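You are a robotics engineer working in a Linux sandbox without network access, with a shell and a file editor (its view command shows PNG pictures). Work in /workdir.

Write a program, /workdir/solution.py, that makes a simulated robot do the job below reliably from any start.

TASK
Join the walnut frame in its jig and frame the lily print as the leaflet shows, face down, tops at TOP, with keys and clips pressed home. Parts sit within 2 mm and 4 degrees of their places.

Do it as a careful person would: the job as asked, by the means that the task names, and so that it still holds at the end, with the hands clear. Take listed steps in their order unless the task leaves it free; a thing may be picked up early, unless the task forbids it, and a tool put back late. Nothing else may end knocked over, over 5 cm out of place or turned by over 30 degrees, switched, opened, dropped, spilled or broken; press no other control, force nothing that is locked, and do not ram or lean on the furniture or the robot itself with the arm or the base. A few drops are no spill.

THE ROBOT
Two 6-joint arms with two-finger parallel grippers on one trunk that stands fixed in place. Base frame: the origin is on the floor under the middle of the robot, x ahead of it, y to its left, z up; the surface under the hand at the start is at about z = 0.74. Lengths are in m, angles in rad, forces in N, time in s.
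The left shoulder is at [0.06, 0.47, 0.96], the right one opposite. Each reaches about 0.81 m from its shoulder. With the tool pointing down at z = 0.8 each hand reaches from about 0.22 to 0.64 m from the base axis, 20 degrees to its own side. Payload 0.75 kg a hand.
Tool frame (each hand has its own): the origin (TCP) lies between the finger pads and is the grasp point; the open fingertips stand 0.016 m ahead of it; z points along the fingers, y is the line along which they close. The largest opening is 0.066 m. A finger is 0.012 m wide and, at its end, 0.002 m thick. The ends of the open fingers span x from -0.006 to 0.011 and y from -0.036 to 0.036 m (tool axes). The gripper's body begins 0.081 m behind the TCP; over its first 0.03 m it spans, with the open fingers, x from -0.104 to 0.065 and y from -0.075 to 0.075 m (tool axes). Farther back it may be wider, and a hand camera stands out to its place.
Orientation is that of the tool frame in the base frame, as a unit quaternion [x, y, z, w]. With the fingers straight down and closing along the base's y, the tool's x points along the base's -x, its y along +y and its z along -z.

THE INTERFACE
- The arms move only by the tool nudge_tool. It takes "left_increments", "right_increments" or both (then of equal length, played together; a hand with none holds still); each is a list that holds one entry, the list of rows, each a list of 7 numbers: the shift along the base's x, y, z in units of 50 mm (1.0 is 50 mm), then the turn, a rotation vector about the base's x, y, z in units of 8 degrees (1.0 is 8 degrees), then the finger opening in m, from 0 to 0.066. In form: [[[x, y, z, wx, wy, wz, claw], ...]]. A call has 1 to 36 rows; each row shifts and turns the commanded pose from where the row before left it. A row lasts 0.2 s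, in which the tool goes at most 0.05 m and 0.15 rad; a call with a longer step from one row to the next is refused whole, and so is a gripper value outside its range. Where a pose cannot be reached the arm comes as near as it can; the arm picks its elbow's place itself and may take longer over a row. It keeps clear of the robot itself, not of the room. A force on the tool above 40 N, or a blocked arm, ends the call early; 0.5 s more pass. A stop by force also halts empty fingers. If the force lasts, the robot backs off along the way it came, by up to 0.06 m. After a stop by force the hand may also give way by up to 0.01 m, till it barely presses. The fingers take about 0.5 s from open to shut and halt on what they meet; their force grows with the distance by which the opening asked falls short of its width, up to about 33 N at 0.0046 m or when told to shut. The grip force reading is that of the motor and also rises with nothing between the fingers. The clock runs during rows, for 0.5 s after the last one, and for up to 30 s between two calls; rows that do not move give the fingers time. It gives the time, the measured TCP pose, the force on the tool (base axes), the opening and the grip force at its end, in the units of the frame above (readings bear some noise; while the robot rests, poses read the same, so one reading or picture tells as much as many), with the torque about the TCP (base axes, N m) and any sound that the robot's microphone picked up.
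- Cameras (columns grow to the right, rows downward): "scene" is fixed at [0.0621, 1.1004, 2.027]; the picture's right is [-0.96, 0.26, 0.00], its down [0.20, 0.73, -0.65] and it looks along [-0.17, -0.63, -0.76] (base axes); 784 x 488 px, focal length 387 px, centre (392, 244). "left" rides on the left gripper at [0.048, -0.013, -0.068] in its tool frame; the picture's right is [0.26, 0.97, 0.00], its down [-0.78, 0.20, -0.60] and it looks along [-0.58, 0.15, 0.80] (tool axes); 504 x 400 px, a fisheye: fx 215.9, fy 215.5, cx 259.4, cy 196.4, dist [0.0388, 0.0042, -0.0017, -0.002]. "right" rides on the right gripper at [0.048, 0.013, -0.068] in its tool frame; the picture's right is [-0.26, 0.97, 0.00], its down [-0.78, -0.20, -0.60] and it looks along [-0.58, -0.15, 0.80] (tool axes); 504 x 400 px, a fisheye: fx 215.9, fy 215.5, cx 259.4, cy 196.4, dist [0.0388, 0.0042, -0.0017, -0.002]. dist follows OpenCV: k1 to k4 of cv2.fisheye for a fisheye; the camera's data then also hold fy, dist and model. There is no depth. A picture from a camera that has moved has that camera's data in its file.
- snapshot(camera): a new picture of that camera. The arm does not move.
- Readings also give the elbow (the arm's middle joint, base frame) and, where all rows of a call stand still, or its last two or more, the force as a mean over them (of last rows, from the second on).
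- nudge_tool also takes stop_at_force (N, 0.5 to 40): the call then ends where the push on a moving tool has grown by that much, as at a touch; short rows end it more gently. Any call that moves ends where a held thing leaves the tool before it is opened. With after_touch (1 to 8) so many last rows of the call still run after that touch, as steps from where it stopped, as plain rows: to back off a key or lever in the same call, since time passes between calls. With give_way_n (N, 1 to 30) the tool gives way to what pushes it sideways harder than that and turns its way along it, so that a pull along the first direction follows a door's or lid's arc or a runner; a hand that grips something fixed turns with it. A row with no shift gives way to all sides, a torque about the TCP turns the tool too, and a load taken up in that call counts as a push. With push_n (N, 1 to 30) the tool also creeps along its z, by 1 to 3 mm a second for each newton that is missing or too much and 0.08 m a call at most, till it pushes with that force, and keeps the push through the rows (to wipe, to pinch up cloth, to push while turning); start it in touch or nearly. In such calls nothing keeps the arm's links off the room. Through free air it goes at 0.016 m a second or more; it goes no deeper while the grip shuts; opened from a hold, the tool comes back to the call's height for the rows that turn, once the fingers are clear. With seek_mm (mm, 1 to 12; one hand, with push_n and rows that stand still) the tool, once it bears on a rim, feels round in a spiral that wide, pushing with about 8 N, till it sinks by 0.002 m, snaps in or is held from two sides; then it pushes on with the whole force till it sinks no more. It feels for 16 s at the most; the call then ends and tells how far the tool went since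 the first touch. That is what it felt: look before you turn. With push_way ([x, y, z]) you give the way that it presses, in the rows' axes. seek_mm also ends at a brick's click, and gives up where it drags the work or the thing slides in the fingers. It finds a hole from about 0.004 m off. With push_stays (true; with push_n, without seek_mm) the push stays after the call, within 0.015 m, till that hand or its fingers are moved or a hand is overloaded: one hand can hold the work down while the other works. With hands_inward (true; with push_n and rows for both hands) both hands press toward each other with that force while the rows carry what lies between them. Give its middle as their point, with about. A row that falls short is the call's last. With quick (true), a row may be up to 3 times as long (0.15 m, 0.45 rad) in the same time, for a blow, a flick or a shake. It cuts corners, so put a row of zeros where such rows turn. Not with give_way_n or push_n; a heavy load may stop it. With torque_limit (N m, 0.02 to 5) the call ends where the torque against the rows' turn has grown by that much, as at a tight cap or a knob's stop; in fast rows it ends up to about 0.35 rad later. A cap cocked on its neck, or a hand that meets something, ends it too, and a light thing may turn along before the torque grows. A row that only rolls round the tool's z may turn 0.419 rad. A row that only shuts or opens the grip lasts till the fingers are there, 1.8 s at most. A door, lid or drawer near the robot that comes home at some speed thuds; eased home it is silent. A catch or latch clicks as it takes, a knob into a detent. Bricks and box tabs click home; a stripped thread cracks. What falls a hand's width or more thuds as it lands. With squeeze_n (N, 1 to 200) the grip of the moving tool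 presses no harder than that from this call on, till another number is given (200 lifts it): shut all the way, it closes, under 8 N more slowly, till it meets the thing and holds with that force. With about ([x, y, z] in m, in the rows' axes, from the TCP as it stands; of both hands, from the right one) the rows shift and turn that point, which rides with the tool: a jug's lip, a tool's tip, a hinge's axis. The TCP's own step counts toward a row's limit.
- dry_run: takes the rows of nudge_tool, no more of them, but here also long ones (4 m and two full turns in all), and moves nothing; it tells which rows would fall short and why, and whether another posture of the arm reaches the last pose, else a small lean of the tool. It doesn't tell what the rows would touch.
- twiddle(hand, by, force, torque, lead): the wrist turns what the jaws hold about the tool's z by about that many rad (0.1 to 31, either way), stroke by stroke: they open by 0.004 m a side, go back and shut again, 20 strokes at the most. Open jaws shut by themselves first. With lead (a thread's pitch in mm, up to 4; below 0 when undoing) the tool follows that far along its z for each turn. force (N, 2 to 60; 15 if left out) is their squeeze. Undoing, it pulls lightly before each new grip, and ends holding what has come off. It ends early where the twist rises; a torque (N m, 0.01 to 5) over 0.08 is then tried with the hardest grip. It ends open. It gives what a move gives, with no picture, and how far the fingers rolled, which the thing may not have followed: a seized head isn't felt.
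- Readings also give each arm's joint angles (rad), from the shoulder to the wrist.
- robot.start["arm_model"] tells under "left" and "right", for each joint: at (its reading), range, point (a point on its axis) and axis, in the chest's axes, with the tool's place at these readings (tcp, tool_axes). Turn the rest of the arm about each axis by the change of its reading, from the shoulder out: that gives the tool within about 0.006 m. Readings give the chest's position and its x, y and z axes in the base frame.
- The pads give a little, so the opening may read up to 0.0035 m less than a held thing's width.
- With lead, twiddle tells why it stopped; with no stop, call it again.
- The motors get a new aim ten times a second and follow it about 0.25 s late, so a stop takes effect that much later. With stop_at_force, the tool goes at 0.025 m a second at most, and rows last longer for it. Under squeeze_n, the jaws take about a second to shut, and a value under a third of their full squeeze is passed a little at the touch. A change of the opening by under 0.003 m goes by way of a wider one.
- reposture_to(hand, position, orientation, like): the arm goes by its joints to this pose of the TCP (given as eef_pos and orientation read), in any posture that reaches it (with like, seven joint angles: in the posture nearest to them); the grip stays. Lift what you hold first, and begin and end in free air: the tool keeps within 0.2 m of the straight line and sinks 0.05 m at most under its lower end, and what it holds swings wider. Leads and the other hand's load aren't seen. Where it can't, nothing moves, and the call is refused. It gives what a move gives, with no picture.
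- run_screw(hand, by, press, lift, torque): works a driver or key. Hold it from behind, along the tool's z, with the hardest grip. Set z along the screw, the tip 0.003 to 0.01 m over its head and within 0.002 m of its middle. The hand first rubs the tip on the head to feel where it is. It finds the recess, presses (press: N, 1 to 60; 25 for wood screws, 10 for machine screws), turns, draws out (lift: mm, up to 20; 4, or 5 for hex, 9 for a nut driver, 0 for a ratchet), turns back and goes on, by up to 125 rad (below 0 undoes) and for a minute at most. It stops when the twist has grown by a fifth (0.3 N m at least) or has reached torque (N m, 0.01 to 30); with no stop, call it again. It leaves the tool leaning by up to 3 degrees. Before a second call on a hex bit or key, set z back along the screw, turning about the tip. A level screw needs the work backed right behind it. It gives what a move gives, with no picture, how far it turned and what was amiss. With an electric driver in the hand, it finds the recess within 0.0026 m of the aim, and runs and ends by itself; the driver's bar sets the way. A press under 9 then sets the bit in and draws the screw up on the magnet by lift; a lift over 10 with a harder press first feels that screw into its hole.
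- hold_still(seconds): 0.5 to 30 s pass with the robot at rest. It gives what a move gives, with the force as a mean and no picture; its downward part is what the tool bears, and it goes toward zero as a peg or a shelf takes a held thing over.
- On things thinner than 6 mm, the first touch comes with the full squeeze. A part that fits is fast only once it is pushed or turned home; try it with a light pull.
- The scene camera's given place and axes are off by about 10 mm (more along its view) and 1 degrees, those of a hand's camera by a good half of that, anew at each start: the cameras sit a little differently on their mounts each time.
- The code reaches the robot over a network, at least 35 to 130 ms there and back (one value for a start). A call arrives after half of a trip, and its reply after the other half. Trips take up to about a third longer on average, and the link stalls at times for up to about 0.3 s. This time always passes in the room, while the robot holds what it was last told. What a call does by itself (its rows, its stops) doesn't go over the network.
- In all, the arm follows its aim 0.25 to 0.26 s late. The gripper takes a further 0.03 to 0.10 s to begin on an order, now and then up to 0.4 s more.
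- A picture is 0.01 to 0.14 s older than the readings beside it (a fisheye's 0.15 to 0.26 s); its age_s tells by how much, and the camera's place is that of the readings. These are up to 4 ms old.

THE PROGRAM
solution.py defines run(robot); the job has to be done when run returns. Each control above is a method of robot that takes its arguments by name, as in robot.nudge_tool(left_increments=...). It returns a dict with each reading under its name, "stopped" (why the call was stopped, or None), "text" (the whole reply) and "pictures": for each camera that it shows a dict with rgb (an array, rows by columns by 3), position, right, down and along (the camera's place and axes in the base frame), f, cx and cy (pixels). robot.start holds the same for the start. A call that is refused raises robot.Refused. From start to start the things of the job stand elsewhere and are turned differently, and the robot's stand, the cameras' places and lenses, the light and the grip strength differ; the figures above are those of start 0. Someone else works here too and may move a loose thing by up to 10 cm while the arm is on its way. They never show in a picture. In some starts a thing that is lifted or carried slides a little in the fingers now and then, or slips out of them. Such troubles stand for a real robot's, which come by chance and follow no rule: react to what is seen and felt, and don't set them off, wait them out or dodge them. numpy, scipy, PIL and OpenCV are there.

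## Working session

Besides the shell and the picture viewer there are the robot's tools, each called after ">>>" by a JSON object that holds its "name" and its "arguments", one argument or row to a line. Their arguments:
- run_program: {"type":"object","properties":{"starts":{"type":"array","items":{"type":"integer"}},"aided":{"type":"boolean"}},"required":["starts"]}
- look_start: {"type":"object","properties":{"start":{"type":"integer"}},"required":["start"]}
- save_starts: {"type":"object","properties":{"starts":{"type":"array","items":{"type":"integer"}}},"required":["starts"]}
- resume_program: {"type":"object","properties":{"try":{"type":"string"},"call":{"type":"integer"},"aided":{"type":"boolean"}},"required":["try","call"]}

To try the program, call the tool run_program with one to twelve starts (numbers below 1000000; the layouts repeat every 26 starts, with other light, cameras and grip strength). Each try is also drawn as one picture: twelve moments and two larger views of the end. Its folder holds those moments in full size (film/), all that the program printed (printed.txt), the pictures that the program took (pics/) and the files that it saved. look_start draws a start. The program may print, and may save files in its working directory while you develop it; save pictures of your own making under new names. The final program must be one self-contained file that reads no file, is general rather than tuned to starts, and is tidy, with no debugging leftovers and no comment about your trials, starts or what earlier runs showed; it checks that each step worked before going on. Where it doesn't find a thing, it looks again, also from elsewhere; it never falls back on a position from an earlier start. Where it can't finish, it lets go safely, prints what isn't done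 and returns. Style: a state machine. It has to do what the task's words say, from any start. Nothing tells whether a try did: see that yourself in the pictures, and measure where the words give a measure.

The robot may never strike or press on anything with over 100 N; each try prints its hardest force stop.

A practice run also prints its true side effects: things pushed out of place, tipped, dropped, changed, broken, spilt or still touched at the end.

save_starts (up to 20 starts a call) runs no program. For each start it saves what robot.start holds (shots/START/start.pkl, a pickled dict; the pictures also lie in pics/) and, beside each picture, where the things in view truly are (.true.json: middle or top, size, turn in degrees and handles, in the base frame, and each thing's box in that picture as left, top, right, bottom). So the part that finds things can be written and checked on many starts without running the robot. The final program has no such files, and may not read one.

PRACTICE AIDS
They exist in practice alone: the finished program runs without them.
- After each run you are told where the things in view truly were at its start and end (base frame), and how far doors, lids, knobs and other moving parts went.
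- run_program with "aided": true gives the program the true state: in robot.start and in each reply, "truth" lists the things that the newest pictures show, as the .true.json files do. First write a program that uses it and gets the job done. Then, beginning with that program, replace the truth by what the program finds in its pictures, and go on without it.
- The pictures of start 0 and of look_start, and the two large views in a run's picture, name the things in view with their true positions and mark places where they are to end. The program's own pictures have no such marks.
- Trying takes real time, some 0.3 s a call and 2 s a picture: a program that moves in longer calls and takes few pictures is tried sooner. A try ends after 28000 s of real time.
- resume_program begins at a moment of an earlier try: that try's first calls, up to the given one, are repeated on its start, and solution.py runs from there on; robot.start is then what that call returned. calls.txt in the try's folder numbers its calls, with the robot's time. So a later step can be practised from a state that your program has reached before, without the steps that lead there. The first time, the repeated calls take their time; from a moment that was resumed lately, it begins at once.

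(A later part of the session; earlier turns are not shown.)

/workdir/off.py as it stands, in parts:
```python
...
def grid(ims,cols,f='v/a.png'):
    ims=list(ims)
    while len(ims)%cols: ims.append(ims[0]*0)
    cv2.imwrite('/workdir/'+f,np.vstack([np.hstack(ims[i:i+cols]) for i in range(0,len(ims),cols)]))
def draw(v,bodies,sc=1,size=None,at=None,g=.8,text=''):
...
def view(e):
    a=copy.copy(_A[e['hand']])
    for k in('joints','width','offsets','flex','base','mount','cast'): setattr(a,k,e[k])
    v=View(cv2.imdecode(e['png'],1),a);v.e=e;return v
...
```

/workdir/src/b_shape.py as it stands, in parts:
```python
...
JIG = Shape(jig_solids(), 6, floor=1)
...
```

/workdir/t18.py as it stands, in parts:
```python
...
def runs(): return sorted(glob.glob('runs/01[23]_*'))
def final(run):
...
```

```bash
cd /workdir && cat src/c_vision.py
```

```text
# ------------------------------------------------------------------ vision

class Lens:
    """A hand camera's fisheye."""

    def __init__(self, picture):
        self.focal = np.array([picture["f"], picture["fy"]])
        self.centre = np.array([picture["cx"], picture["cy"]])
        self.terms = np.r_[np.array(picture["dist"])[::-1], 1.0]
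        rows, columns = picture["rgb"].shape[:2]
        self.grid = np.stack(np.meshgrid(np.arange(columns), np.arange(rows)), axis=-1)
        self.field = np.linalg.norm(self.grid - self.centre, axis=-1) < 0.48 * columns
        self.field[:3] = self.field[-3:] = self.field[:, :3] = self.field[:, -3:] = False

    def project(self, points):
        radius = np.hypot(points[..., 0], points[..., 1]) + 1e-12
        theta = np.arctan2(radius, points[..., 2])
        bent = theta * np.polyval(self.terms, np.minimum(theta, 1.45) ** 2)
        return points[..., :2] * (bent / radius)[..., None] * self.focal + self.centre

    def rays(self, pixels):
        plane = (np.asarray(pixels, float) - self.centre) / self.focal
        theta = bent = np.linalg.norm(plane, axis=-1, keepdims=True) + 1e-12
        for _ in range(5):
            theta = bent / np.polyval(self.terms, theta ** 2)
        return np.concatenate([plane * np.sin(theta) / bent, np.cos(theta)], axis=-1)


def sample(image, pixels, smooth=cv2.INTER_LINEAR):
    """The image's values at fractional pixels; zero outside it."""
    shape = pixels.shape[:-1] + image.shape[2:]
    if not pixels.size:
        return np.zeros(shape, np.float32)
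    grid = pixels.reshape(len(pixels), -1, 2).astype(np.float32)
    return cv2.remap(image, grid, None, smooth).reshape(shape)


def blur(image, sigma):
    return cv2.GaussianBlur(image.astype(np.float32), (0, 0), sigma)


def grown(mask, pixels):
    return cv2.dilate(mask.astype(np.uint8), cv2.getStructuringElement(cv2.MORPH_ELLIPSE, (2 * pixels + 1,) * 2)) > 0


def find_edges(image, pixels, normals, reach, favour=None):
    """Offset along each normal to the best edge within reach, and its strength (0 for none)."""
    steps = np.arange(-reach - 1, reach + 1.01, 0.5)
    line = pixels[:, None] + steps[:, None] * normals[:, None]
    beside = (normals[:, ::-1] * (1, -1))[:, None]
    profile = sum(sample(image, line + side * beside, cv2.INTER_CUBIC) for side in (-1, 0, 1)) / 3
    change = profile[:, 2:] - profile[:, :-2]
    strength = np.linalg.norm(change, axis=2) / 3 ** 0.5
    inner = strength[:, 1:-1]
    merit = inner * (inner > strength[:, :-2]) * (inner >= strength[:, 2:]) * np.exp(-(steps[2:-2] / reach) ** 2)
    if favour is not None:
        merit = merit * favour(line[:, 2:-2], change[:, 1:-1])
    rows, best = np.arange(len(pixels)), merit.argmax(axis=1)
    before, peak, after = (strength[rows, best + k] for k in range(3))
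    offset = steps[best + 2] + np.clip(0.25 * (before - after) / np.minimum(before - 2 * peak + after, -1e-6), -1, 1)
    return offset, np.where((merit[rows, best] > 0) & (peak > 2), peak, 0)


class View:
    """One picture of a hand camera, with the arm's posture at that moment."""

    def __init__(self, rgb, arm):
        self.rgb, self.arm, self.lens = rgb, arm, arm.lens
        self.joints, self.width = arm.joints, arm.width
        self.image = blur(255 * (rgb / np.float32(255)) ** 0.75, 0.7)
        self.tints = {}
        self.locate()

    def locate(self):
        """Takes the camera's pose, and what the fingers cover, from the arm's calibration."""
        self.tool = self.arm.tool_at(self.joints)
        self.camera = self.tool @ self.arm.mount
        fingers = self.cover([(FINGERS[side], self.tool @ pose(Y * side * self.width / 2)) for side in (1, -1)])
        self.clear = (self.lens.field & ~grown(fingers, 2)).astype(np.float32)

    def pixels(self, points):
        return self.lens.project(apply(inv(self.camera), points))

    def rays(self, pixels):
        return self.lens.rays(pixels) @ self.camera[:3, :3].T

    def on_level(self, pixels, height):
        rays = self.rays(pixels)
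        return self.camera[:3, 3] + rays * (height - self.camera[2, 3]) / np.minimum(rays[..., 2:], -1e-3)

    def sees(self, points):
        return sample(self.clear, self.pixels(points)) > 0.99

    def cover(self, bodies):
        """The pixels that the (shape, pose) pairs cover."""
        mask = np.zeros(self.rgb.shape[:2], np.uint8)
        for shape, T in bodies:
            for wire in shape.wires:
                outline = cv2.convexHull(np.round(self.pixels(apply(T, wire)) * 16).astype(np.int32))
                cv2.fillConvexPoly(mask, outline, 1, shift=4)
        return mask > 0

    def tint(self, name):
        """How much each pixel looks like the named material, from 0 to 1."""
        if name not in self.tints:
            logs = np.log(blur(self.rgb, 0.7) + 4) - self.arm.cast
            self.tints[name] = TINTS[name](logs[..., 0] - logs[..., 1], logs[..., 1] - logs[..., 2], logs[..., 0])
        return self.tints[name]

    def edge_points(self, shape, T, hiders=()):
        """The shape's edge points in view: indices, pixels, outward normals and outline flags."""
        index, outline = shape.edges_seen(apply(inv(T), self.camera[:3, 3]))
        points = apply(T, shape.points[index])
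        seen = self.sees(points)
        for other, at in hiders:
            seen[seen] = ~other.hides(apply(inv(at), self.camera[:3, 3]), apply(inv(at), points[seen]), 0.8 * MM)
        index, outline, points = index[seen], outline[seen], points[seen]
        pixels = self.pixels(points)
        normals = unit(self.pixels(points + 1e-4 * shape.tangents[index] @ T[:3, :3].T) - pixels)[:, ::-1] * (1, -1)
        outward = self.pixels(points + 1e-4 * shape.faces[index].sum(axis=1) @ T[:3, :3].T) - pixels
        return index, pixels, normals * np.where((outward * normals).sum(axis=1) < 0, -1, 1)[:, None], outline

    def slopes(self, points, normals):
        """Pixels gained along each normal per metre of the point's shift along x, y and z."""
        pixels = self.pixels(points)
        return np.stack([((self.pixels(points + 1e-5 * axis) - pixels) * normals).sum(axis=1) / 1e-5
                         for axis in (X, Y, Z)], axis=1)


def ramp(values, none, full):
    return np.clip((values - none) / (full - none), 0, 1).astype(np.float32)


# From log(R / G), log(G / B) and log(R), each taken relative to the jig's pale wood.
TINTS = {
    "wood": lambda red, yellow, light: ramp(red, -0.17, -0.08),
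    "walnut": lambda red, yellow, light: (ramp(red - 0.7 * yellow - 0.05 * light, 0.07, 0.15) * ramp(red, -0.12, -0.02)
                                          * ramp(red - yellow, 0.55, 0.4) * ramp(light, -2.2, -1.7)),
    "red": lambda red, yellow, light: ramp(red - 0.8 * yellow, 0.3, 0.48) * ramp(light, -2.2, -1.7),
    "brass": lambda red, yellow, light: (ramp(yellow - 1.3 * red, 0.1, 0.3) * ramp(yellow, 0, 0.15)
                                         * ramp(red, -0.25, -0.15) * ramp(light, -2.0, -1.4)),
}
BENCH_TINT = np.array([-0.22, 0.02, 0.24], np.float32)


class Fit:
    """A shape's pose, refined on the edges in some views.

    spread holds how far the pose may stray from the guess along and about the axes of a frame;
    slack is how far the cameras may be off from one another."""

    def __init__(self, shape, guess, views, spread, reaches, hiders=(), tint=None, axes=None, slack=0.7 * MM,
                 stress=None):
        self.pose = guess
        axes = np.kron(np.eye(2), np.eye(3) if axes is None else axes[:3, :3])
        prior = np.eye(6 + 3 * len(views)) / (slack if len(views) > 1 else 1e-7) ** 2
        prior[:6, :6] = axes @ np.diag(1 / np.square(spread)) @ axes.T
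        drifts = np.zeros((len(views), 3))
        for reach in reaches:
            parts = [self.measure(shape, view, drift, reach, hiders, tint, stress) for view, drift in zip(views, drifts)]
            offsets, weights = (np.concatenate([part[k] for part in parts]) for k in (1, 2))
            J = np.hstack([np.vstack([part[0] for part in parts]), block_diag(*[part[0][:, :3] for part in parts])])
            strayed = np.r_[difference(self.pose, guess), drifts.ravel()]
            step = np.zeros(len(prior))
            for scale in (0.7, 0.4, 0.3):
                weighted = J.T * 2 * weights / (1 + ((offsets - J @ step) / (scale * reach)) ** 2)
                step = np.linalg.solve(weighted @ J + prior, weighted @ offsets - prior @ strayed)
            self.pose, drifts = nudged(self.pose, step[:6]), drifts + step[6:].reshape(-1, 3)
        self.covariance = np.linalg.inv(weighted @ J + prior)[:6, :6]
        self.count = len(offsets)
        self.support = float(np.sum(np.minimum(2 * weights, 1) * np.exp(-((offsets - J @ step) / 0.7) ** 2)))
        self.score = self.support / (self.count + 5)

    def measure(self, shape, view, drift, reach, hiders, tint, stress):
        T = shifted(self.pose, drift)
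        index, pixels, normals, outline = view.edge_points(shape, T, hiders)

        def tinted(line, _):
            inside, outside = (sample(view.tint(tint), line + side * normals[:, None]) for side in (-1.5, 1.5))
            return 0.05 + 0.25 * inside + np.maximum(inside - outside, 0) * outline[:, None]

        offsets, strength = find_edges(view.image, pixels, normals, reach, tinted if tint else None)
        points = apply(T, shape.points[index])
        slopes = view.slopes(points, normals)
        weights = np.minimum(strength / 8, 1) * (1 if stress is None else stress(points))
        return np.hstack([slopes, np.cross(points - T[:3, 3], slopes)]), offsets, weights


def spread(across, up, tilt, spin):
    """Standard deviations for a fit: across and along z in mm, about the other axes and about z in degrees."""
    return np.r_[across * MM, across * MM, up * MM, np.radians([tilt, tilt, spin])]


class Chart:
    """A grid on a level plane, onto which views are laid."""

    def __init__(self, middle, half, cell):
        self.cell = cell
        steps = np.arange(-round(half / cell), round(half / cell) + 1) * cell
        self.points = np.stack(np.meshgrid(steps, steps, [0.0], indexing="ij"), axis=-1)[:, :, 0] + middle

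    def lay(self, view, tint):
        """A tint's share at each cell, and whether the view shows the cell."""
        pixels = view.pixels(self.points)
        return sample(view.tint(tint), pixels), sample(view.clear, pixels)

    def search(self, values, pattern, half, headings, count, apart):
        """The best places for a pattern, a function of its own x and y, as (merit, pose)."""
        steps = np.arange(-round(half / self.cell), round(half / self.cell) + 1) * self.cell
        x, y = np.meshgrid(steps, steps, indexing="ij")
        merits = np.array([cv2.filter2D(values.astype(np.float32), -1,
                                        pattern(x * np.cos(a) + y * np.sin(a), y * np.cos(a) - x * np.sin(a)),
                                        borderType=cv2.BORDER_CONSTANT) for a in np.radians(headings)])
        best, found = merits.max(axis=0), []
        for _ in range(count):
            cell = np.unravel_index(best.argmax(), best.shape)
            T = flat(*self.points[cell], headings[merits[:, cell[0], cell[1]].argmax()])
            found.append((float(best[cell]), T))
            best[(np.abs(apply(inv(T), self.points)[..., :2]) < apart).all(axis=-1)] = -np.inf
        return found


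def rim_pattern(length, width, inner, outer):
    """Favours a band inside a rectangle's edge over a band around it."""
    def pattern(x, y):
        out = np.maximum(np.abs(x) - length / 2, np.abs(y) - width / 2)
        inside, around = (out <= 0) & (out > -inner), (out > 0) & (out < outer)
        return inside / inside.sum() - around / around.sum()
    return pattern


def align_slab(view, shape, guess):
    """Draws a wooden slab's outline onto the border between wood and bench."""
    corners = shape.corners[0]
    half, top = corners.max(axis=0)[:2], corners[:, 2].max()
    side = np.linspace(-1, 1, 25)
    ring = np.vstack([np.c_[side, side * 0 + s][:, ::order] for s in (-1, 1) for order in (1, -1)])
    wood = (2 * view.tint("wood") - 1) * view.clear
    scale, eye = np.r_[[0.01] * 3, [0.05] * 3], view.camera[:3, 3]

    def placed(x):
        return shifted(turned_about(guess, eye, rot(x[3:] * scale[3:])), x[:3] * scale[:3])

    x = np.zeros(6)
    for sigma, band in ((6, 0.011), (3, 0.006), (1.5, 0.003)):
        soft = blur(wood, sigma)
        rings = np.array([np.c_[ring * (half + out), np.full(len(ring), z)]
                          for out, z in ((-band, top), (band, top), (band, 0))])

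        def misses(x):
            inside, above, below = sample(soft, view.pixels(apply(placed(x), rings)))
            return np.r_[np.sqrt(2.2 - inside + np.minimum(above, below)), 0.8 * x]

        for _ in range(8):
            here = misses(x)
            J = np.stack([(misses(x + step) - misses(x - step)) / (0.08 * sigma) for step in 0.04 * sigma * np.eye(6)], 1)
            step = -np.linalg.solve(J.T @ J, J.T @ here)
            x = min((x + share * step for share in (0, 0.15, 0.4, 1)), key=lambda x: norm(misses(x)))
    return placed(x)


FINGER_EDGES = np.array([[(-1.25, -0.18, 16.45), (-27.32, 7.05, -55)],
                         [(-1.25, -0.18, 16.45), (8.45, -0.18, 16.45)],
                         [(8.45, 1.82, 16.45), (18.54, 24.61, -35)]]) * MM


def fit_mount(views, stated):
    """The camera's true pose on the gripper, from the fingers' outlines, with its information matrix."""
    lens = views[0].lens
    counts = (22, 7, 22)
    along = np.vstack([np.linspace(a, b, n + 2)[1:-1] for (a, b), n in zip(FINGER_EDGES, counts)])
    tangents = np.repeat(unit(FINGER_EDGES[:, 1] - FINGER_EDGES[:, 0]), counts, axis=0)
    core = np.c_[np.full(len(along), TIP[0]), np.zeros(len(along)), np.minimum(along[:, 2], 0)]

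    def both(mount, points, width):
        points = points + Y * width / 2
        return lens.project(apply(inv(mount), np.vstack([points, points * (1, -1, 1)])))

    def outline(mount, width):
        pixels = both(mount, along, width)
        normals = unit(both(mount, along + 1e-4 * tangents, width) - pixels)[:, ::-1] * (1, -1)
        return pixels, normals * np.sign(((pixels - both(mount, core, width)) * normals).sum(axis=1))[:, None]

    light = blur(np.mean([np.log(view.rgb.max(axis=2) + 10.0) for view in views
                          if abs(view.width - views[0].width) < MM], axis=0), 1.5)

    def contrast(mount):
        pixels, normals = outline(mount, views[0].width)
        return np.clip(sample(light, pixels + 3 * normals) - sample(light, pixels - 3 * normals), -0.5, 0.5).sum()

    steps = np.arange(-14, 14.1, 2) * MM
    mount = max((shifted(stated, by) for by in list(product(steps, repeat=3))[::2]), key=contrast)
    prior = np.diag(1 / spread(5, 5, 0.4, 0.4) ** 2)
    for reach in (7, 5, 4, 3, 2, 1.5, 1.5):
        information, pull = prior.copy(), -prior @ difference(mount, stated)
        for view in views:
            pixels, normals = outline(mount, view.width)
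            offsets, strength = find_edges(view.image, pixels, normals, reach, lambda _, change: change.sum(axis=2) > 0)
            J = np.stack([((both(nudged(mount, step), along, view.width) - pixels) * normals).sum(axis=1) / 1e-6
                          for step in 1e-6 * np.eye(6)], axis=1)
            usable = (strength > 5) & (sample(lens.field.astype(np.float32), pixels) > 0.99)
            weighted = J.T * usable * 4 / len(views) / (1 + (offsets / (0.3 * reach)) ** 2)
            information, pull = information + weighted @ J, pull + weighted @ offsets
        mount = nudged(mount, np.linalg.solve(information, pull))
    return mount, information
```

```bash
cd /workdir && cat src/d_arm.py src/e_plan.py; cat exp/devlog.py exp/e7.py off.py t18.py mk.sh
```

```text
# -------------------------------------------------------------------- arms

class Setback(Exception):
    """A step did not work out; it may be tried again."""


class Arm:
    """One arm and its camera. Poses are true ones, joint angles are as the motors read them."""

    SAG = np.array([0, 3.1, 2.1, 8, 6, 0]) * 1e-3            # rad per N m of the links' weight
    FRICTION = np.array([2, 12, 7, 2.5, 2.3, 2.5]) * 1e-3    # rad by which a joint trails its aim
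    ROW_TIME, ROW_SHIFT, ROW_TURN = 0.2, 0.048, 8.3

    def __init__(self, robot, hand):
        self.robot, self.hand = robot, hand
        self.model = Kinematics(hand, robot.start)
        self.side = -self.model.side
        self.offsets, self.flex, self.base = np.zeros(6), np.zeros(6), pose()
        self.cast = np.zeros(3, np.float32)
        self.take(robot.start)
        self.opening = WIDE_OPEN
        picture = robot.start["pictures"][hand]
        self.lens = Lens(picture)
        self.mount = inv(self.model.forward(self.joints)) @ pose(picture["position"],
                                                                 tool_axes(picture["along"], picture["down"]))
        self.aim = self.model.forward(self.at_ease(self.joints))

    def take(self, reply):
        self.reply = reply
        self.width = reply[self.hand + "_grip_width"]
        self.force = np.array(reply.get(self.hand + "_mean force", reply[self.hand + "_contact_force"]))
        # The tool's position reads more finely than the joints do.
        coarse = np.delete(reply[self.hand + "_joint angles"], 2)
        missing = reply[self.hand + "_eef_pos"] - self.model.forward(coarse)[:3, 3]
        J = self.model.jacobian(coarse)[:3]
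        self.joints = coarse + J.T @ np.linalg.solve(J @ J.T + 0.002 * np.eye(3), missing)

    @property
    def tool(self):
        return self.tool_at(self.joints)

    def tool_at(self, joints):
        return self.base @ self.model.forward(joints + self.offsets + self.flex * self.model.loads(joints))

    def joints_for(self, T):
        """Joint angles for a tool pose; None where the arm cannot work in it."""
        true = self.model.inverse(inv(self.base) @ T)
        if true is None:
            return None
        q = true - self.offsets
        q = q - self.flex * self.model.loads(q)
        within = (q > self.model.limits[:, 0] + 0.05) & (q < self.model.limits[:, 1] - 0.05)
        return q if within.all() and q[2] > 0.42 and q[4] > 0.2 else None

    def strain(self, T):
        """How awkward a pose is: 0 in the middle of the arm's range, 1 near its end."""
        q = self.joints_for(T)
        if q is None:
            return np.inf
        room = np.minimum(q - self.model.limits[:, 0], self.model.limits[:, 1] - q).min()
        return max((1.05 - q[2]) / 0.45, (0.7 - q[4]) / 0.35, (0.5 - room) / 0.32, 0) ** 2

    def at_ease(self, joints):
        """The aim at which the joints rest at these angles without straining against friction."""
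        return joints - self.SAG * self.model.loads(joints)

    def play(self, aims, **options):
        """Sends the tool's aim through these poses, a row or more for each."""
        rows = []
        for aim in aims:
            distance, degrees = gap(self.aim, aim)
            count = int(max(distance / self.ROW_SHIFT, degrees / self.ROW_TURN)) + 1
            step = difference(aim, self.aim) / count / np.repeat([0.05, np.radians(8)], 3)
            rows += [step.tolist() + [float(self.opening)]] * count
            self.aim = aim
        for first in range(0, len(rows), 36):
            self.take(self.robot.nudge_tool(**{self.hand + "_increments": [rows[first:first + 36]]}, **options))
            cut_short = self.reply["stopped"] or "stopped in row" in self.reply["text"] or "out of reach" in self.reply["text"]
            if cut_short or "push_n" in options:
                self.aim = self.model.forward(self.at_ease(self.joints))
            if cut_short and not options:
                raise Setback("the %s arm was stopped on its way" % self.hand)

    def reset_aim(self):
        """In free air: tells the arm its aim outright, after calls that have moved it by themselves."""
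        self.aim = self.model.forward(self.at_ease(self.joints))
        self.take(self.robot.reposture_to(hand=self.hand, position=self.aim[:3, 3].tolist(),
                                          orientation=Rotation.from_matrix(self.aim[:3, :3]).as_quat().tolist(),
                                          like=np.insert(self.joints, 2, 0).tolist()))

    def follow(self, path, speed):
        """Runs along a dense list of joint angles, leading each joint by what its friction takes."""
        path = np.array(path)
        poses = [self.model.forward(q) for q in path]
        steps = np.array([gap(a, b) for a, b in zip(poses, poses[1:])])
        turns = np.maximum(np.radians(steps[:, 1]), 0.7 * np.abs(np.diff(path, axis=0)).max(axis=1))
        clock = np.r_[0, np.cumsum(np.maximum(steps[:, 0] / speed, turns / min(0.65, 6 * speed)) + 1e-9)]
        count = int(clock[-1] / self.ROW_TIME) + 3
        pace = np.minimum(np.minimum(np.arange(count) + 1, (count - np.arange(count) - 0.5) * 0.8), 2)
        times = np.cumsum(pace) / pace.sum() * clock[-1]
        lead, last, aims = np.zeros(6), path[0], []
        for q in np.array([np.interp(times, clock, joint) for joint in path.T]).T:
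            lead, last = np.clip(lead + (q - last) / 0.002, -1, 1), q
            aims.append(self.model.forward(self.at_ease(q) + lead * self.FRICTION))
        self.play(aims + [aims[-1], self.model.forward(self.at_ease(path[-1]))])

    def straight(self, poses):
        """Joint angles along straight lines through the poses; None where the arm cannot follow."""
        path = [self.joints_for(poses[0])]
        for A, B in zip(poses, poses[1:]):
            distance, degrees = gap(A, B)
            count = int(max(distance / 0.01, degrees / 4)) + 1
            path += [self.joints_for(between(A, B, (n + 1) / count)) for n in range(count)]
        path = path[1:] if path[0] is None else path
        if any(q is None for q in path) or np.abs(np.diff(path, axis=0)).max(initial=0) > 0.6:
            return None
        return path

    def line(self, *poses, speed=0.06):
        path = self.straight([self.tool, *poses])
        if path is None:
            raise Setback("the %s arm cannot reach that far" % self.hand)
        self.follow([self.joints] + path, speed)

    def settle(self, T, within=0.6 * MM, point=TIP, tries=6):
        """Works a point of the tool onto its place at pose T, in small corrections."""
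        goal, trim = self.joints_for(T), np.zeros(3)
        for attempt in range(tries):
            error = apply(T, point) - apply(self.tool, point)
            if goal is None or norm(error * (1, 1, 0.7)) < within * (1 + 0.1 * attempt):
                break
            trim = np.clip(trim + 0.3 * error, -3 * MM, 3 * MM)
            ease = self.at_ease(goal)
            lead = 0.55 * self.FRICTION * np.clip((goal - self.joints) / 0.0015, -1, 1)
            self.play([shifted(self.model.forward(q), trim) for q in (ease + lead, ease)])

    def set_opening(self, opening, **options):
        rows = int(abs(opening - self.width) / 0.03) + 1
        self.opening = opening
        self.play([self.aim] * rows, **options)

    def look(self):
        return View(self.robot.snapshot(camera=self.hand)["pictures"][self.hand]["rgb"], self)


class Calibration:
    """Finds by how much an arm's readings are off, from sightings of slabs that lie flat on the bench."""

    SPREAD = np.r_[[0.03] * 3, [0.07] * 3,                     # joint offsets
                   1e-6, 0.0015, 0.002, 0.008, 0.008, 1e-6,    # bending under the links' weight
                   0.005, 0.005, 0.003, 0.006, 0.006, 1e-6]    # pose of the shoulder

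    def __init__(self, arm, views):
        self.arm = arm
        self.mount, certainty = fit_mount(views, arm.mount)
        arm.mount = self.mount
        self.prior = block_diag(np.diag(1 / self.SPREAD ** 2), certainty)
        self.values = np.zeros(24)
        self.sightings, self.places = [], []

    def add(self, view, fit, place):
        """Notes a fit of slab number `place`, or of a new slab if that is None, and returns its number."""
        if place is None:
            place = len(self.places)
            self.places.append(flat(*fit.pose[:2, 3], TABLE, heading(fit.pose)))
        shake = self.twists(np.eye(3), view.camera[:3, 3], fit.pose[:3, 3]) * spread(0.5, 0.5, 0.1, 0.1)
        self.sightings.append((view.joints, inv(view.camera) @ fit.pose, place,
                               np.linalg.inv(2 * fit.covariance + shake @ shake.T)))
        return place

    @staticmethod
    def twists(axes, origin, point):
        """How a pose at the point moves with shifts along, and turns about, axes through the origin."""
        return np.block([[axes, np.cross(axes.T, point - origin).T], [np.zeros_like(axes), axes]])

    def motion(self, joints, point):
        """How a pose that rides with the camera moves with each calibration value."""
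        arm, loads = self.arm, self.arm.model.loads(joints)
        tool, origins, axes = arm.model.frames(joints + arm.offsets + arm.flex * loads)
        by_joint = np.vstack([np.cross(axes, point - origins).T, axes.T])
        return np.hstack([by_joint, by_joint * loads, self.twists(np.eye(3), arm.model.shoulder, point),
                          self.twists(tool[:3, :3], (tool @ arm.mount)[:3, 3], point)])

    def solve(self):
        arm, size = self.arm, 24 + 3 * len(self.places)
        for robust in (1e4, 200, 30, 30):
            H, g = np.eye(size), np.zeros(size)
            H[:24, :24], g[:24] = self.prior, self.prior @ self.values
            self.misfits = []
            for joints, seen, place, information in self.sightings:
                tool = arm.tool_at(joints)
                slab = tool @ arm.mount @ seen
                error = difference(slab, self.places[place])
                J = np.zeros((6, size))
                J[:, :24] = self.motion(joints, slab[:3, 3])
                J[[0, 1, 5], 24 + 3 * place + np.arange(3)] = -1
                self.misfits.append(error @ information @ error)
                weighted = J.T @ information / (1 + self.misfits[-1] / robust)
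                H, g = H + weighted @ J, g + weighted @ error
                # The fingertips lie within some millimetres of where they are read.
                J = self.motion(joints, tool[:3, 3])[:3, :18]
                weighted = J.T / (0.004 ** 2 * len(self.sightings))
                H[:18, :18] += weighted @ J
                g[:18] += weighted @ (tool - arm.model.forward(joints))[:3, 3]
            step = -np.linalg.solve(H, g)
            self.values += step[:24]
            self.places = [nudged(T, np.r_[by[:2], 0, 0, 0, by[2]]) for T, by in zip(self.places, step[24:].reshape(-1, 3))]
            arm.offsets, arm.flex = self.values[:6].copy(), self.values[6:12].copy()
            arm.base = nudged(pose(arm.model.shoulder), self.values[12:18]) @ pose(-arm.model.shoulder)
            arm.mount = nudged(self.mount, self.values[18:])


# ---------------------------------------------------------------- planning

DOWN = np.diag([-1.0, 1.0, -1.0])


def separation(a, A, b, B, limit):
    """About how far two shapes at poses A and B are apart, up to a limit."""
    if norm(apply(A, a.middle) - apply(B, b.middle)) > a.radius + b.radius + limit:
        return limit
    T = inv(B) @ A
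    corners = apply(T, a.vertices)
    if (corners.min(axis=0) > b.high + limit).any() or (corners.max(axis=0) < b.low - limit).any():
        return limit
    return min(b.distance(apply(T, a.skin), limit), a.distance(apply(inv(T), b.skin), limit))


def clearance(T, opening, obstacles, load=None, limit=0.02):
    """The room that a hand at pose T, with its load, has to the bench and the obstacles."""
    parts = [(FINGERS[side], T @ pose(Y * side * opening / 2), 0) for side in (1, -1)] + [(PALM, T, 6 * MM)]
    if load:
        parts.append((load.shape, T @ load.pose, 0))
    room = limit
    for shape, at, margin in parts:
        room = min(room, apply(at, shape.vertices)[:, 2].min() - TABLE - margin)
        for other in obstacles:
            if room < 0:
                return room
            room = min(room, separation(shape, at, other.shape, other.pose, room + margin) - margin)
    return room


def viewpoint(arm, target, distance, lean, swing=0, roll=0):
    """The tool pose that shows the target just beside the fingertips.

    The tool leans away from the shoulder, is swung about the target and rolled about itself (degrees)."""
    out = target - arm.model.shoulder
    R = turn(Z, np.degrees(np.arctan2(out[1], out[0])) + swing) @ turn(Y, -lean) @ DOWN @ turn(Z, roll)
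    return pose(target - R @ (arm.mount[:3, 3] + distance * unit((-0.2, 0, 1))), R)


def raised(arm, T, height):
    """Joint angles for the pose lifted to a height, drawn toward the shoulder as far as need be."""
    inward = unit((arm.model.shoulder - T[:3, 3]) * (1, 1, 0))
    for share, back in product((1, 0.6), (0, 0.03, 0.06, 0.1, 0.15)):
        q = arm.joints_for(shifted(T, Z * share * max(height - T[2, 3], 0) + back * inward))
        if q is not None:
            return q
    return arm.joints


def routes(arm, goal):
    """Lists of joint angles to pass through on the way to the goal, the simplest first."""
    start = arm.tool
    top = max(start[2, 3], goal[2, 3])
    yield []
    for lift in (0, 0.04, 0.09, 0.15, 0.22):
        yield [raised(arm, T, top + lift) for T in (start, goal)]
    chance = np.random.default_rng(0)
    for _ in range(60):
        height = chance.uniform(top, max(top, TABLE + 0.4))
        ends = [raised(arm, shifted(T, -T[:3, 2] * chance.uniform(0, 0.1) - X * chance.uniform(0, 0.05)), height)
                for T in (start, goal)]
        middle = np.mean(ends, axis=0) + chance.normal((0, -0.3, 0.3, 0, 0, 0), (0.2, 0.15, 0.15, 0.2, 0.15, 0))
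        if arm.joints_for(arm.tool_at(middle)) is not None:
            yield [ends[0], middle, ends[1]]


def route(arm, goal, obstacles, load=None):
    """A dense, rounded path of joint angles to the goal that keeps clear of the obstacles."""
    end, start = arm.joints_for(goal), arm.tool
    if end is None:
        return None
    opening = max(arm.opening, arm.width)
    ends = [(T, clearance(T, opening, obstacles, load)) for T in (start, goal)]

    def free(q):
        T = arm.tool_at(q)
        needed = min([0.016] + [room + 0.25 * gap(T, at)[0] for at, room in ends]) - 2 * MM
        forearm = np.linspace(*arm.model.frames(q)[1][2:4], 12)
        return (clearance(T, opening, obstacles, load, max(needed, 0) + MM) >= needed
                and all(other.shape.distance(apply(inv(other.pose), forearm), 0.05) > 0.045 for other in obstacles))

    for stops in routes(arm, goal):
        stops = [arm.joints, *stops, end]
        path = np.vstack([np.linspace(a, b, int(norm((b - a) * (0.55, 0.55, 0.3, 0.25, 0.25, 0.1)) / 0.008) + 2)
                          for a, b in zip(stops, stops[1:])])
        for _ in range(8):
            path[1:-1] = (path[:-2] + path[1:-1] + path[2:]) / 3
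        if all(free(q) for first in (4, 0, 2, 6) for q in path[first:-1:8]):
            return path
    return None


import pickle, time, traceback
np.set_printoptions(precision=2,suppress=True,linewidth=200)
LOG=open('log.txt','w');VIEWS=open('views.pkl','wb');STATE=dict(n=0,t=0,truth={})
def note(*a):
    print('%6.1f #%d'%(STATE['t'],STATE['n']-1),*[round(float(x),2) if isinstance(x,(float,np.floating)) else x for x in a],file=LOG,flush=True)
def _look(s):
    r=s.robot.snapshot(camera=s.hand);rgb=r['pictures'][s.hand]['rgb'];STATE['truth']=r.get('truth');STATE['n']+=1
    pickle.dump(dict(hand=s.hand,png=cv2.imencode('.png',rgb)[1],joints=s.joints,width=s.width,offsets=s.offsets,flex=s.flex,base=s.base,mount=s.mount,cast=s.cast,truth=r.get('truth'),t=STATE['t'],tag=STATE.get('tag'),extra=STATE['extra']() if 'extra' in STATE else None),VIEWS);VIEWS.flush()
    return View(rgb,s)
Arm.look=_look
_take=Arm.take
def _t(s,r):
    _take(s,r);STATE['t']=r['time'];x='; '.join(l for l in r['text'].split('\n') if l and not l.startswith(('left_','right_','chest','time:')))
    if (x or r['stopped']) and r['time']>0: note('TEXT',r['stopped'],x[:600])
Arm.take=_t
def P(T): return '(%.1f %.1f %.1f y%.1f t%.1f)'%(*(T[:3,3]*1e3),heading(T),angle(T[:3,2],Z))
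def run(robot):
    A={h:Arm(robot,h) for h in HANDS};TR=robot.start['truth'];pickle.dump(robot.start,open('start.pkl','wb'))
    if isinstance(TR,dict): note(list(TR))
    obs=[Body(Shape([block(200,900,-700,700,0,185)],30),pose(Z*TABLE))]
    def go(a,T):
        if a.joints_for(T) is None or clearance(T,a.opening,obs)<.008: return False
        t=time.process_time();p=route(a,T,obs);
        if p is None: note('noroute');return False
        a.follow(p,.22);return True
    park=lambda a:pose([.3,.42*a.side,1.02],DOWN)
    first={}
    for h,a in A.items():
        first[h]=[View(robot.start['pictures'][h]['rgb'],a)];a.reset_aim();go(a,park(a));STATE['tag']='park';first[h].append(a.look())
    J=None;B=None
    for h,a in A.items():
        STATE['tag']='first';go(a,viewpoint(a,np.array([.5,0,TABLE]),.4,25,0,-35*a.side));v=a.look();c=Calibration(a,first[h]+[v]);v.locate()
        ch=Chart([.5,0,TABLE+.016],.5,.007);w,k=ch.lay(v,'wood')
        F=ch.search((2*w-1)*k,rim_pattern(.27,.27,.03,.02),.23,np.arange(-45,45,5),3,.08)
        fs=[Fit(JIG,align_slab(v,JIG,T),[v],spread(20,20,5,5),(6,4,3,2,1.5)) for m,T in F];note([(round(m,2),round(f.score,2),f.count,P(f.pose)) for (m,_),f in zip(F,fs)])
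        f=max(fs,key=lambda f:f.score);c.add(v,f,None);c.solve();J=c.places[0]
        B=shifted(J,[-.005,.315,0])
        obs[:]=[Body(JIG,J),Body(BOARD,B),Body(Shape([block(-12,150,-92,92,0,172)],10),B),Body(Shape([block(200,400,-250,250,0,300)],20),J),Body(Shape([block(-200,250,-700,-150,0,50)],20),J)]
        STATE['tag']='cal'
        for d,lean,sw,roll in((.3,35,35,80),(.22,30,0,110),(.2,55,0,0),(.18,30,0,0),(.22,30,0,-110),(.3,35,-35,-80),(.36,35,0,0)):
            if not any(go(a,viewpoint(a,J[:3,3],d,lean+e,sw*k,roll)) for k in(1,.7) for e in(0,-8,8,-16,16)): continue
            v=a.look();fs=[Fit(JIG,G,[v],spread(20,20,5,5),(6,4,3,2,1.5)) for G in(J,align_slab(v,JIG,J))];f=max(fs,key=lambda f:f.score)
            note(h,[round(f.score,2) for f in fs],f.count,P(f.pose))
            if f.score>.5: c.add(v,f,0);c.solve();J=c.places[0]
        note(h,np.array(c.misfits).round(),np.round(c.values*1e3,1),P(J));print(h,P(J),np.array(c.misfits).round())
        STATE['tag']='survey'
        if h=='left':
            for dx,dy,d,lean,sw,roll in((-.12,-.08,.3,10,20,0),(-.12,.08,.3,10,10,0),(-.1,0,.22,35,20,0),(0,0,.36,20,20,0),(.05,0,.34,15,0,90),(.05,0,.34,15,0,-90)):
                if go(a,viewpoint(a,B[:3,3]+[dx,dy,0],d,lean,sw,roll)): a.look()
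            th=[t for t in TR if 'clip' in t['name'] and t['tilt']>1]+[t for t in TR if 'key' in t['name'] and t['tilt']>1]
            th+=[t for t in TR if 'clip' in t['name'] and t['tilt']<=1][:1]+[t for t in TR if 'key' in t['name'] and t['tilt']<=1][:1]
            for t in th:
                STATE['tag']=t
                for lean,sw in((35,-25),(35,55),(22,15)):
                    if any(go(a,viewpoint(a,np.array(t['centre']),d,lean+e,sw,roll)) for d,e,roll in((.115,0,0),(.13,10,0),(.15,18,0))): a.look()
        else:
            for y,d,lean,sw,roll in((-.3,.36,15,-20,0),(-.5,.36,15,0,0),(-.55,.26,10,0,90),(-.4,.26,10,0,90),(-.27,.26,15,0,110)):
                if go(a,viewpoint(a,np.array([J[0,3],y,TABLE]),d,lean,sw,roll)): a.look()
        go(a,park(a))
    if abs(robot.start['left_eef_pos'][0]-.3741)<.001:
        a=A['left']
        for y in(.47,.3,.15,0):
            o=[]
            for x in(.12,.16,.2,.24):
                Ts=[pose([.3,y,1.02],DOWN),pose([.3,y,.76],DOWN)]+[pose([.3-.01*i,y,{.12:.76,.16:.8,.2:.84,.24:.9}[x]],DOWN) for i in range(26)];rows=[];p=a.aim
                for T in Ts: rows.append((difference(T,p)/np.repeat([.05,np.radians(8)],3)).tolist()+[.066]);p=T
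                r=robot.dry_run(left_increments=[rows]);note('DRY',y,x,{k:v for k,v in r.items() if k not in('truth','pictures','text')},r['text'][:260])
# offline helpers on the new code
import pickle,glob,json,time,sys,os
for f in sorted(glob.glob('/workdir/src/*.py')): exec(compile(open(f).read(),f,'exec'))
np.set_printoptions(precision=2,suppress=True,linewidth=200)
class FakeRobot:
    def __init__(s,start): s.start=start
def up(rgb,sc,g=1): return cv2.resize(np.ascontiguousarray((255*(rgb[:,:,::-1]/255.)**g).astype(np.uint8)),None,fx=sc,fy=sc,interpolation=cv2.INTER_CUBIC if sc>=1 else cv2.INTER_AREA)
def grid(ims,cols,f='v/a.png'):
    ims=list(ims)
    while len(ims)%cols: ims.append(ims[0]*0)
    cv2.imwrite('/workdir/'+f,np.vstack([np.hstack(ims[i:i+cols]) for i in range(0,len(ims),cols)]))
def draw(v,bodies,sc=1,size=None,at=None,g=.8,text=''):
    im=up(v.rgb,sc,g)
    for i,(S,T) in enumerate(bodies):
        _,uv,_,ol=v.edge_points(S,T)
        for p in (uv+.5)*sc-.5: cv2.circle(im,tuple(np.round(p*16).astype(int)),10 if sc>1.5 else 4,[(0,255,0),(255,255,0),(255,0,255),(255,0,0)][i%4],-1,cv2.LINE_AA,4)
    if size:
        c=(v.pixels(apply(bodies[0][1],bodies[0][0].middle) if at is None else at)+.5)*sc
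        c=np.clip(c,0,[im.shape[1]-1,im.shape[0]-1])
        im=cv2.getRectSubPix(im,(size,size) if np.isscalar(size) else size,(float(round(c[0]))+.5,float(round(c[1]))+.5))
    if text: cv2.putText(im,str(text),(3,13),0,.45,(0,255,255))
    return im
def load(run):
    d=glob.glob(f'/workdir/runs/{run}')+glob.glob(f'/workdir/runs/{run}_*');f=open(d[0]+'/views.pkl','rb');L=[]
    while 1:
        try: L.append(pickle.load(f))
        except Exception: return L
_R=FakeRobot(pickle.load(open('/workdir/shots/4/start.pkl','rb')));_A={h:Arm(_R,h) for h in HANDS}
import copy
def view(e):
    a=copy.copy(_A[e['hand']])
    for k in('joints','width','offsets','flex','base','mount','cast'): setattr(a,k,e[k])
    v=View(cv2.imdecode(e['png'],1),a);v.e=e;return v
def P(T): return '(%.1f %.1f %.1f y%.1f t%.1f)'%(*(T[:3,3]*1e3),heading(T),angle(T[:3,2],Z))
def note(*a): print(*[round(float(x),2) if isinstance(x,(float,np.floating)) else x for x in a])
def tints(v):
    g=v.rgb.mean(2,keepdims=True)*.45*np.ones(3)
    for n,c in(('walnut',(0,120,255)),('red',(255,0,0)),('brass',(255,255,0))):
        t=(v.tint(n)*v.clear)[...,None];g=g*(1-t)+t*np.array(c)
    return g.astype(np.uint8)
from off import *
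# colour statistics
def runs(): return sorted(glob.glob('runs/01[23]_*'))
def final(run):
    L=load(os.path.basename(run));last={e['hand']:e for e in L};st=pickle.load(open(run+'/start.pkl','rb'));TR={}
    for e in L:
        for k in('offsets','flex','base','mount'): e[k]=last[e['hand']][k]
        for t in e['truth'] or []: TR[t['name'],tuple(np.round(t['centre'],2))]=t
    TR=list(TR.values());jig=[t for t in TR if 'jig' in t['name']][0];JT=flat(*jig['centre'][:2],TABLE);W={}
    for l in open(run+'/log.txt'):
        w=l.split()
        if w[2] in HANDS and l.count('[')==2: x=l.split('(')[-1].split();W[w[2]]=flat(float(x[0])*MM,float(x[1])*MM,TABLE,float(x[3][1:]))
    L=[e for e in L if e['hand'] in W]
    for e in L: e['base']=JT@inv(W[e['hand']])@e['base']
    for h in W:
        v=view([e for e in L if e['hand']==h and e['tag']=='cal'][0]);c=np.median(np.log(v.rgb[v.cover([(JIG,JT)])&(v.clear>0)]+4.),0).astype(np.float32)
        for e in L:
            if e['hand']==h: e['cast']=c
    return L,TR,JT
if __name__=='__main__':
  ims=[]
  for run in runs():
    L,TR,J=final(run)
    for h in HANDS:
        V=[view(e) for e in L if e['hand']==h and e['tag'] not in('park',)]
        if not V: continue
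        S={k:[] for k in('table','jig','board','key','clip','rail')}
        for v in V:
            lg=np.log(blur(v.rgb,.7)+4);ok=v.clear>0;er=lambda m,n=1:~grown(~m,n)&ok
            if v.e['tag'] in('cal','first'):
                S['jig'].append(lg[er(v.cover([(JIG,J)]),3)]);pts=apply(J,[[-.18,y,0] for y in np.linspace(-.1,.1,40)]+[[.18,y,0] for y in np.linspace(-.1,.1,40)]);S['table'].append(sample(lg,v.pixels(pts))[v.sees(pts)])
            for t in TR:
                c=np.array(t['centre'])
                if t['tilt']: continue
                if 'rail' in t['name'] and (h=='right' or v.e['tag']=='cal'): S['rail'].append(lg[er(v.cover([(RAIL,flat(*c[:2],c[2]-.012,t['yaw']))]),2)])
                if h=='left' and isinstance(v.e['tag'],dict) and v.e['tag']['centre']==t['centre']:
                    if 'key' in t['name']: S['key'].append(lg[er(v.cover([(KEY,flat(*c,t['yaw']+45))]),3)])
                    if 'clip' in t['name']:
                        m=v.cover([(Shape(clip_solids()[:2],2),flat(*c,t['yaw']+90)@pose(-CLIP.middle))]);S['clip'].append(lg[er(m,3)]);S['board'].append(lg[grown(m,25)&~grown(m,6)&ok])
        o=run[-2:]+h[0];S={k:np.vstack(x) for k,x in S.items() if x};ref=np.median(S['jig'],0)
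        im=np.full((250,250,3),255,np.uint8)
        for (k,x),col in zip(S.items(),[0]*9):
            if k in('table','jig'): o+=' %s %s %d'%(k,np.median(-np.diff(x),0),np.exp(np.median(x[:,0])))
            c=-np.diff(x-ref);col=dict(table=(0,160,0),jig=(180,180,180),board=(255,180,120),key=(0,0,255),clip=(0,200,220),rail=(30,50,110))[k]
            for p in c[np.random.permutation(len(c))[:900]]: cv2.circle(im,(int(70+p[0]*100),int(180-p[1]*100)),0,col)
        cv2.putText(im,o[:3],(3,13),0,.45,(0,0,0));im[180]=200;im[:,70]=200;im[0]=0;im[:,0]=0
        print(o)
        if h=='left' or len(ims)<3: ims.append(im)
  grid(ims,6)
#!/bin/bash
cd /workdir; cat src/*.py exp/devlog.py "$@" > solution.py; python3 -m py_compile solution.py
```

```bash
cd /workdir && ls runs shots v pics | head -120; ls runs/013_start2 runs/013_start2/pics | head -60
```

```text
pics:

runs:
003_start0
004_start4
005_start4
006_start0
006_start3
006_start4
007_start3
007_start5
008_start3
009_start3
010_start3
011_start5
012_start1
012_start3
013_start11
013_start13
013_start18
013_start2
013_start24
013_start6
013_start8
013_start9

shots:
0
1
10
11
12
13
14
15
16
17
18
19
2
20
21
22
23
24
25
3
4
5
6
7
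8
9

v:
a.png
b.png
lay.png
lay.txt
runs/013_start2:
calls.txt
film
film.png
log.txt
pics
printed.txt
solution.py
start.pkl
views.pkl

runs/013_start2/pics:
000_left.json
000_left.png
000_right.json
000_right.png
000_scene.json
000_scene.png
003_left.json
003_left.png
007_right.json
007_right.png
009_left.json
009_left.png
012_left.json
012_left.png
014_left.json
014_left.png
017_left.json
017_left.png
019_left.json
019_left.png
022_left.json
022_left.png
024_left.json
024_left.png
027_left.json
027_left.png
029_left.json
029_left.png
032_left.json
032_left.png
034_left.json
034_left.png
037_left.json
037_left.png
039_left.json
039_left.png
042_left.json
042_left.png
045_left.json
045_left.png
048_left.json
048_left.png
050_left.json
050_left.png
053_left.json
053_left.png
055_left.json
055_left.png
```

View /workdir/start0/pics/000_scene.png

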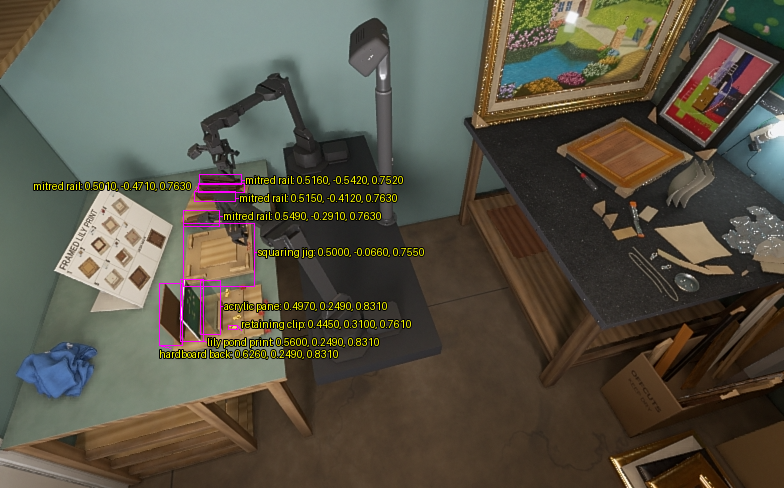

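```bash
cd /workdir && cat > t19.py <<'E'
from t18 import *
L,TR,J=final('runs/013_start9')
V=[view(e) for e in L if e['tag'] in('survey','first')]
grid([draw(v,[(JIG,J)],.75,text=v.e['tag']) for v in V[:12]],4)
for t in TR: print(t['name'],t['centre'],t['size'],t['yaw'],t['tilt'])
E
python3 t19.py
```

```text
mitred rail [0.514, -0.247, 0.757] [0.215, 0.034, 0.024] 175.0 23
mitred rail [0.489, -0.355, 0.763] [0.215, 0.034, 0.024] -8.0 0
mitred rail [0.48, -0.414, 0.763] [0.215, 0.034, 0.024] -8.0 0
mitred rail [0.48, -0.576, 0.757] [0.215, 0.034, 0.024] -142.0 5
acrylic pane [0.497, 0.249, 0.831] [0.159, 0.159, 0.002] -90.0 91
lily pond print [0.56, 0.249, 0.831] [0.159, 0.159, 0.003] -90.0 90
hardboard back [0.626, 0.249, 0.831] [0.159, 0.159, 0.007] -90.0 90
dovetail key [0.345, 0.351, 0.759] [0.021, 0.021, 0.016] 109.0 0
retaining clip [0.443, 0.366, 0.753] [0.012, 0.031, 0.018] 51.0 46
dovetail key [0.367, 0.305, 0.759] [0.021, 0.021, 0.016] 111.0 0
retaining clip [0.455, 0.268, 0.761] [0.012, 0.031, 0.018] 57.0 10
dovetail key [0.319, 0.247, 0.748] [0.021, 0.021, 0.016] 139.0 0
retaining clip [0.456, 0.19, 0.761] [0.012, 0.031, 0.018] 125.0 4
dovetail key [0.306, 0.141, 0.748] [0.021, 0.021, 0.016] -159.0 0
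retaining clip [0.41, 0.134, 0.753] [0.012, 0.031, 0.018] 166.0 45
squaring jig [0.5, -0.066, 0.755] [0.27, 0.27, 0.03] -90.0 0
moulding board [0.485, -0.384, 0.745] [0.24, 0.26, 0.011] -98.0 0
sheet board [0.495, 0.249, 0.756] [0.22, 0.31, 0.033] -90.0 0
framing leaflet [0.847, -0.121, 0.873] [0.42, 0.193, 0.265] -72.0 0
```

View /workdir/v/a.png

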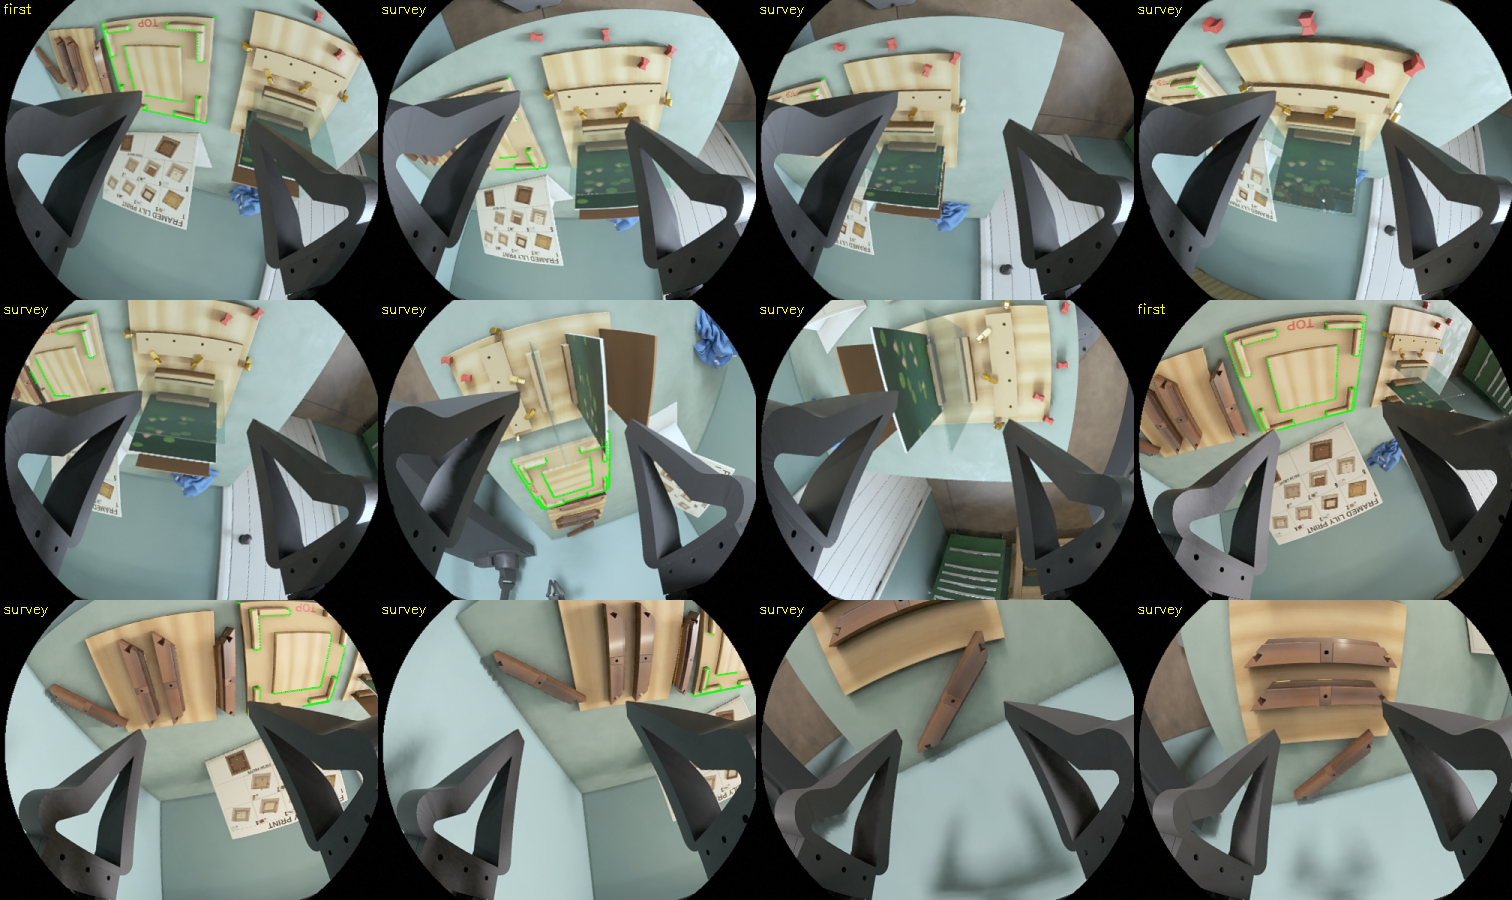

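```bash
cd /workdir && cat > t20.py <<'E'
from t18 import *
ims=[]
for run in runs():
    L,TR,J=final(run)
    for e in L:
        t=e['tag']
        if isinstance(t,dict) and 'key' in t['name'] and (t['tilt']>1 or run[-2:] in('t9','24')):
            v=view(e);ims.append(draw(v,[],3,190,np.array(t['centre']),text='%s %d'%(run[-2:],t['tilt'])))
print(len(ims));grid(ims,8)
E
python3 t20.py
```

```text
27
```

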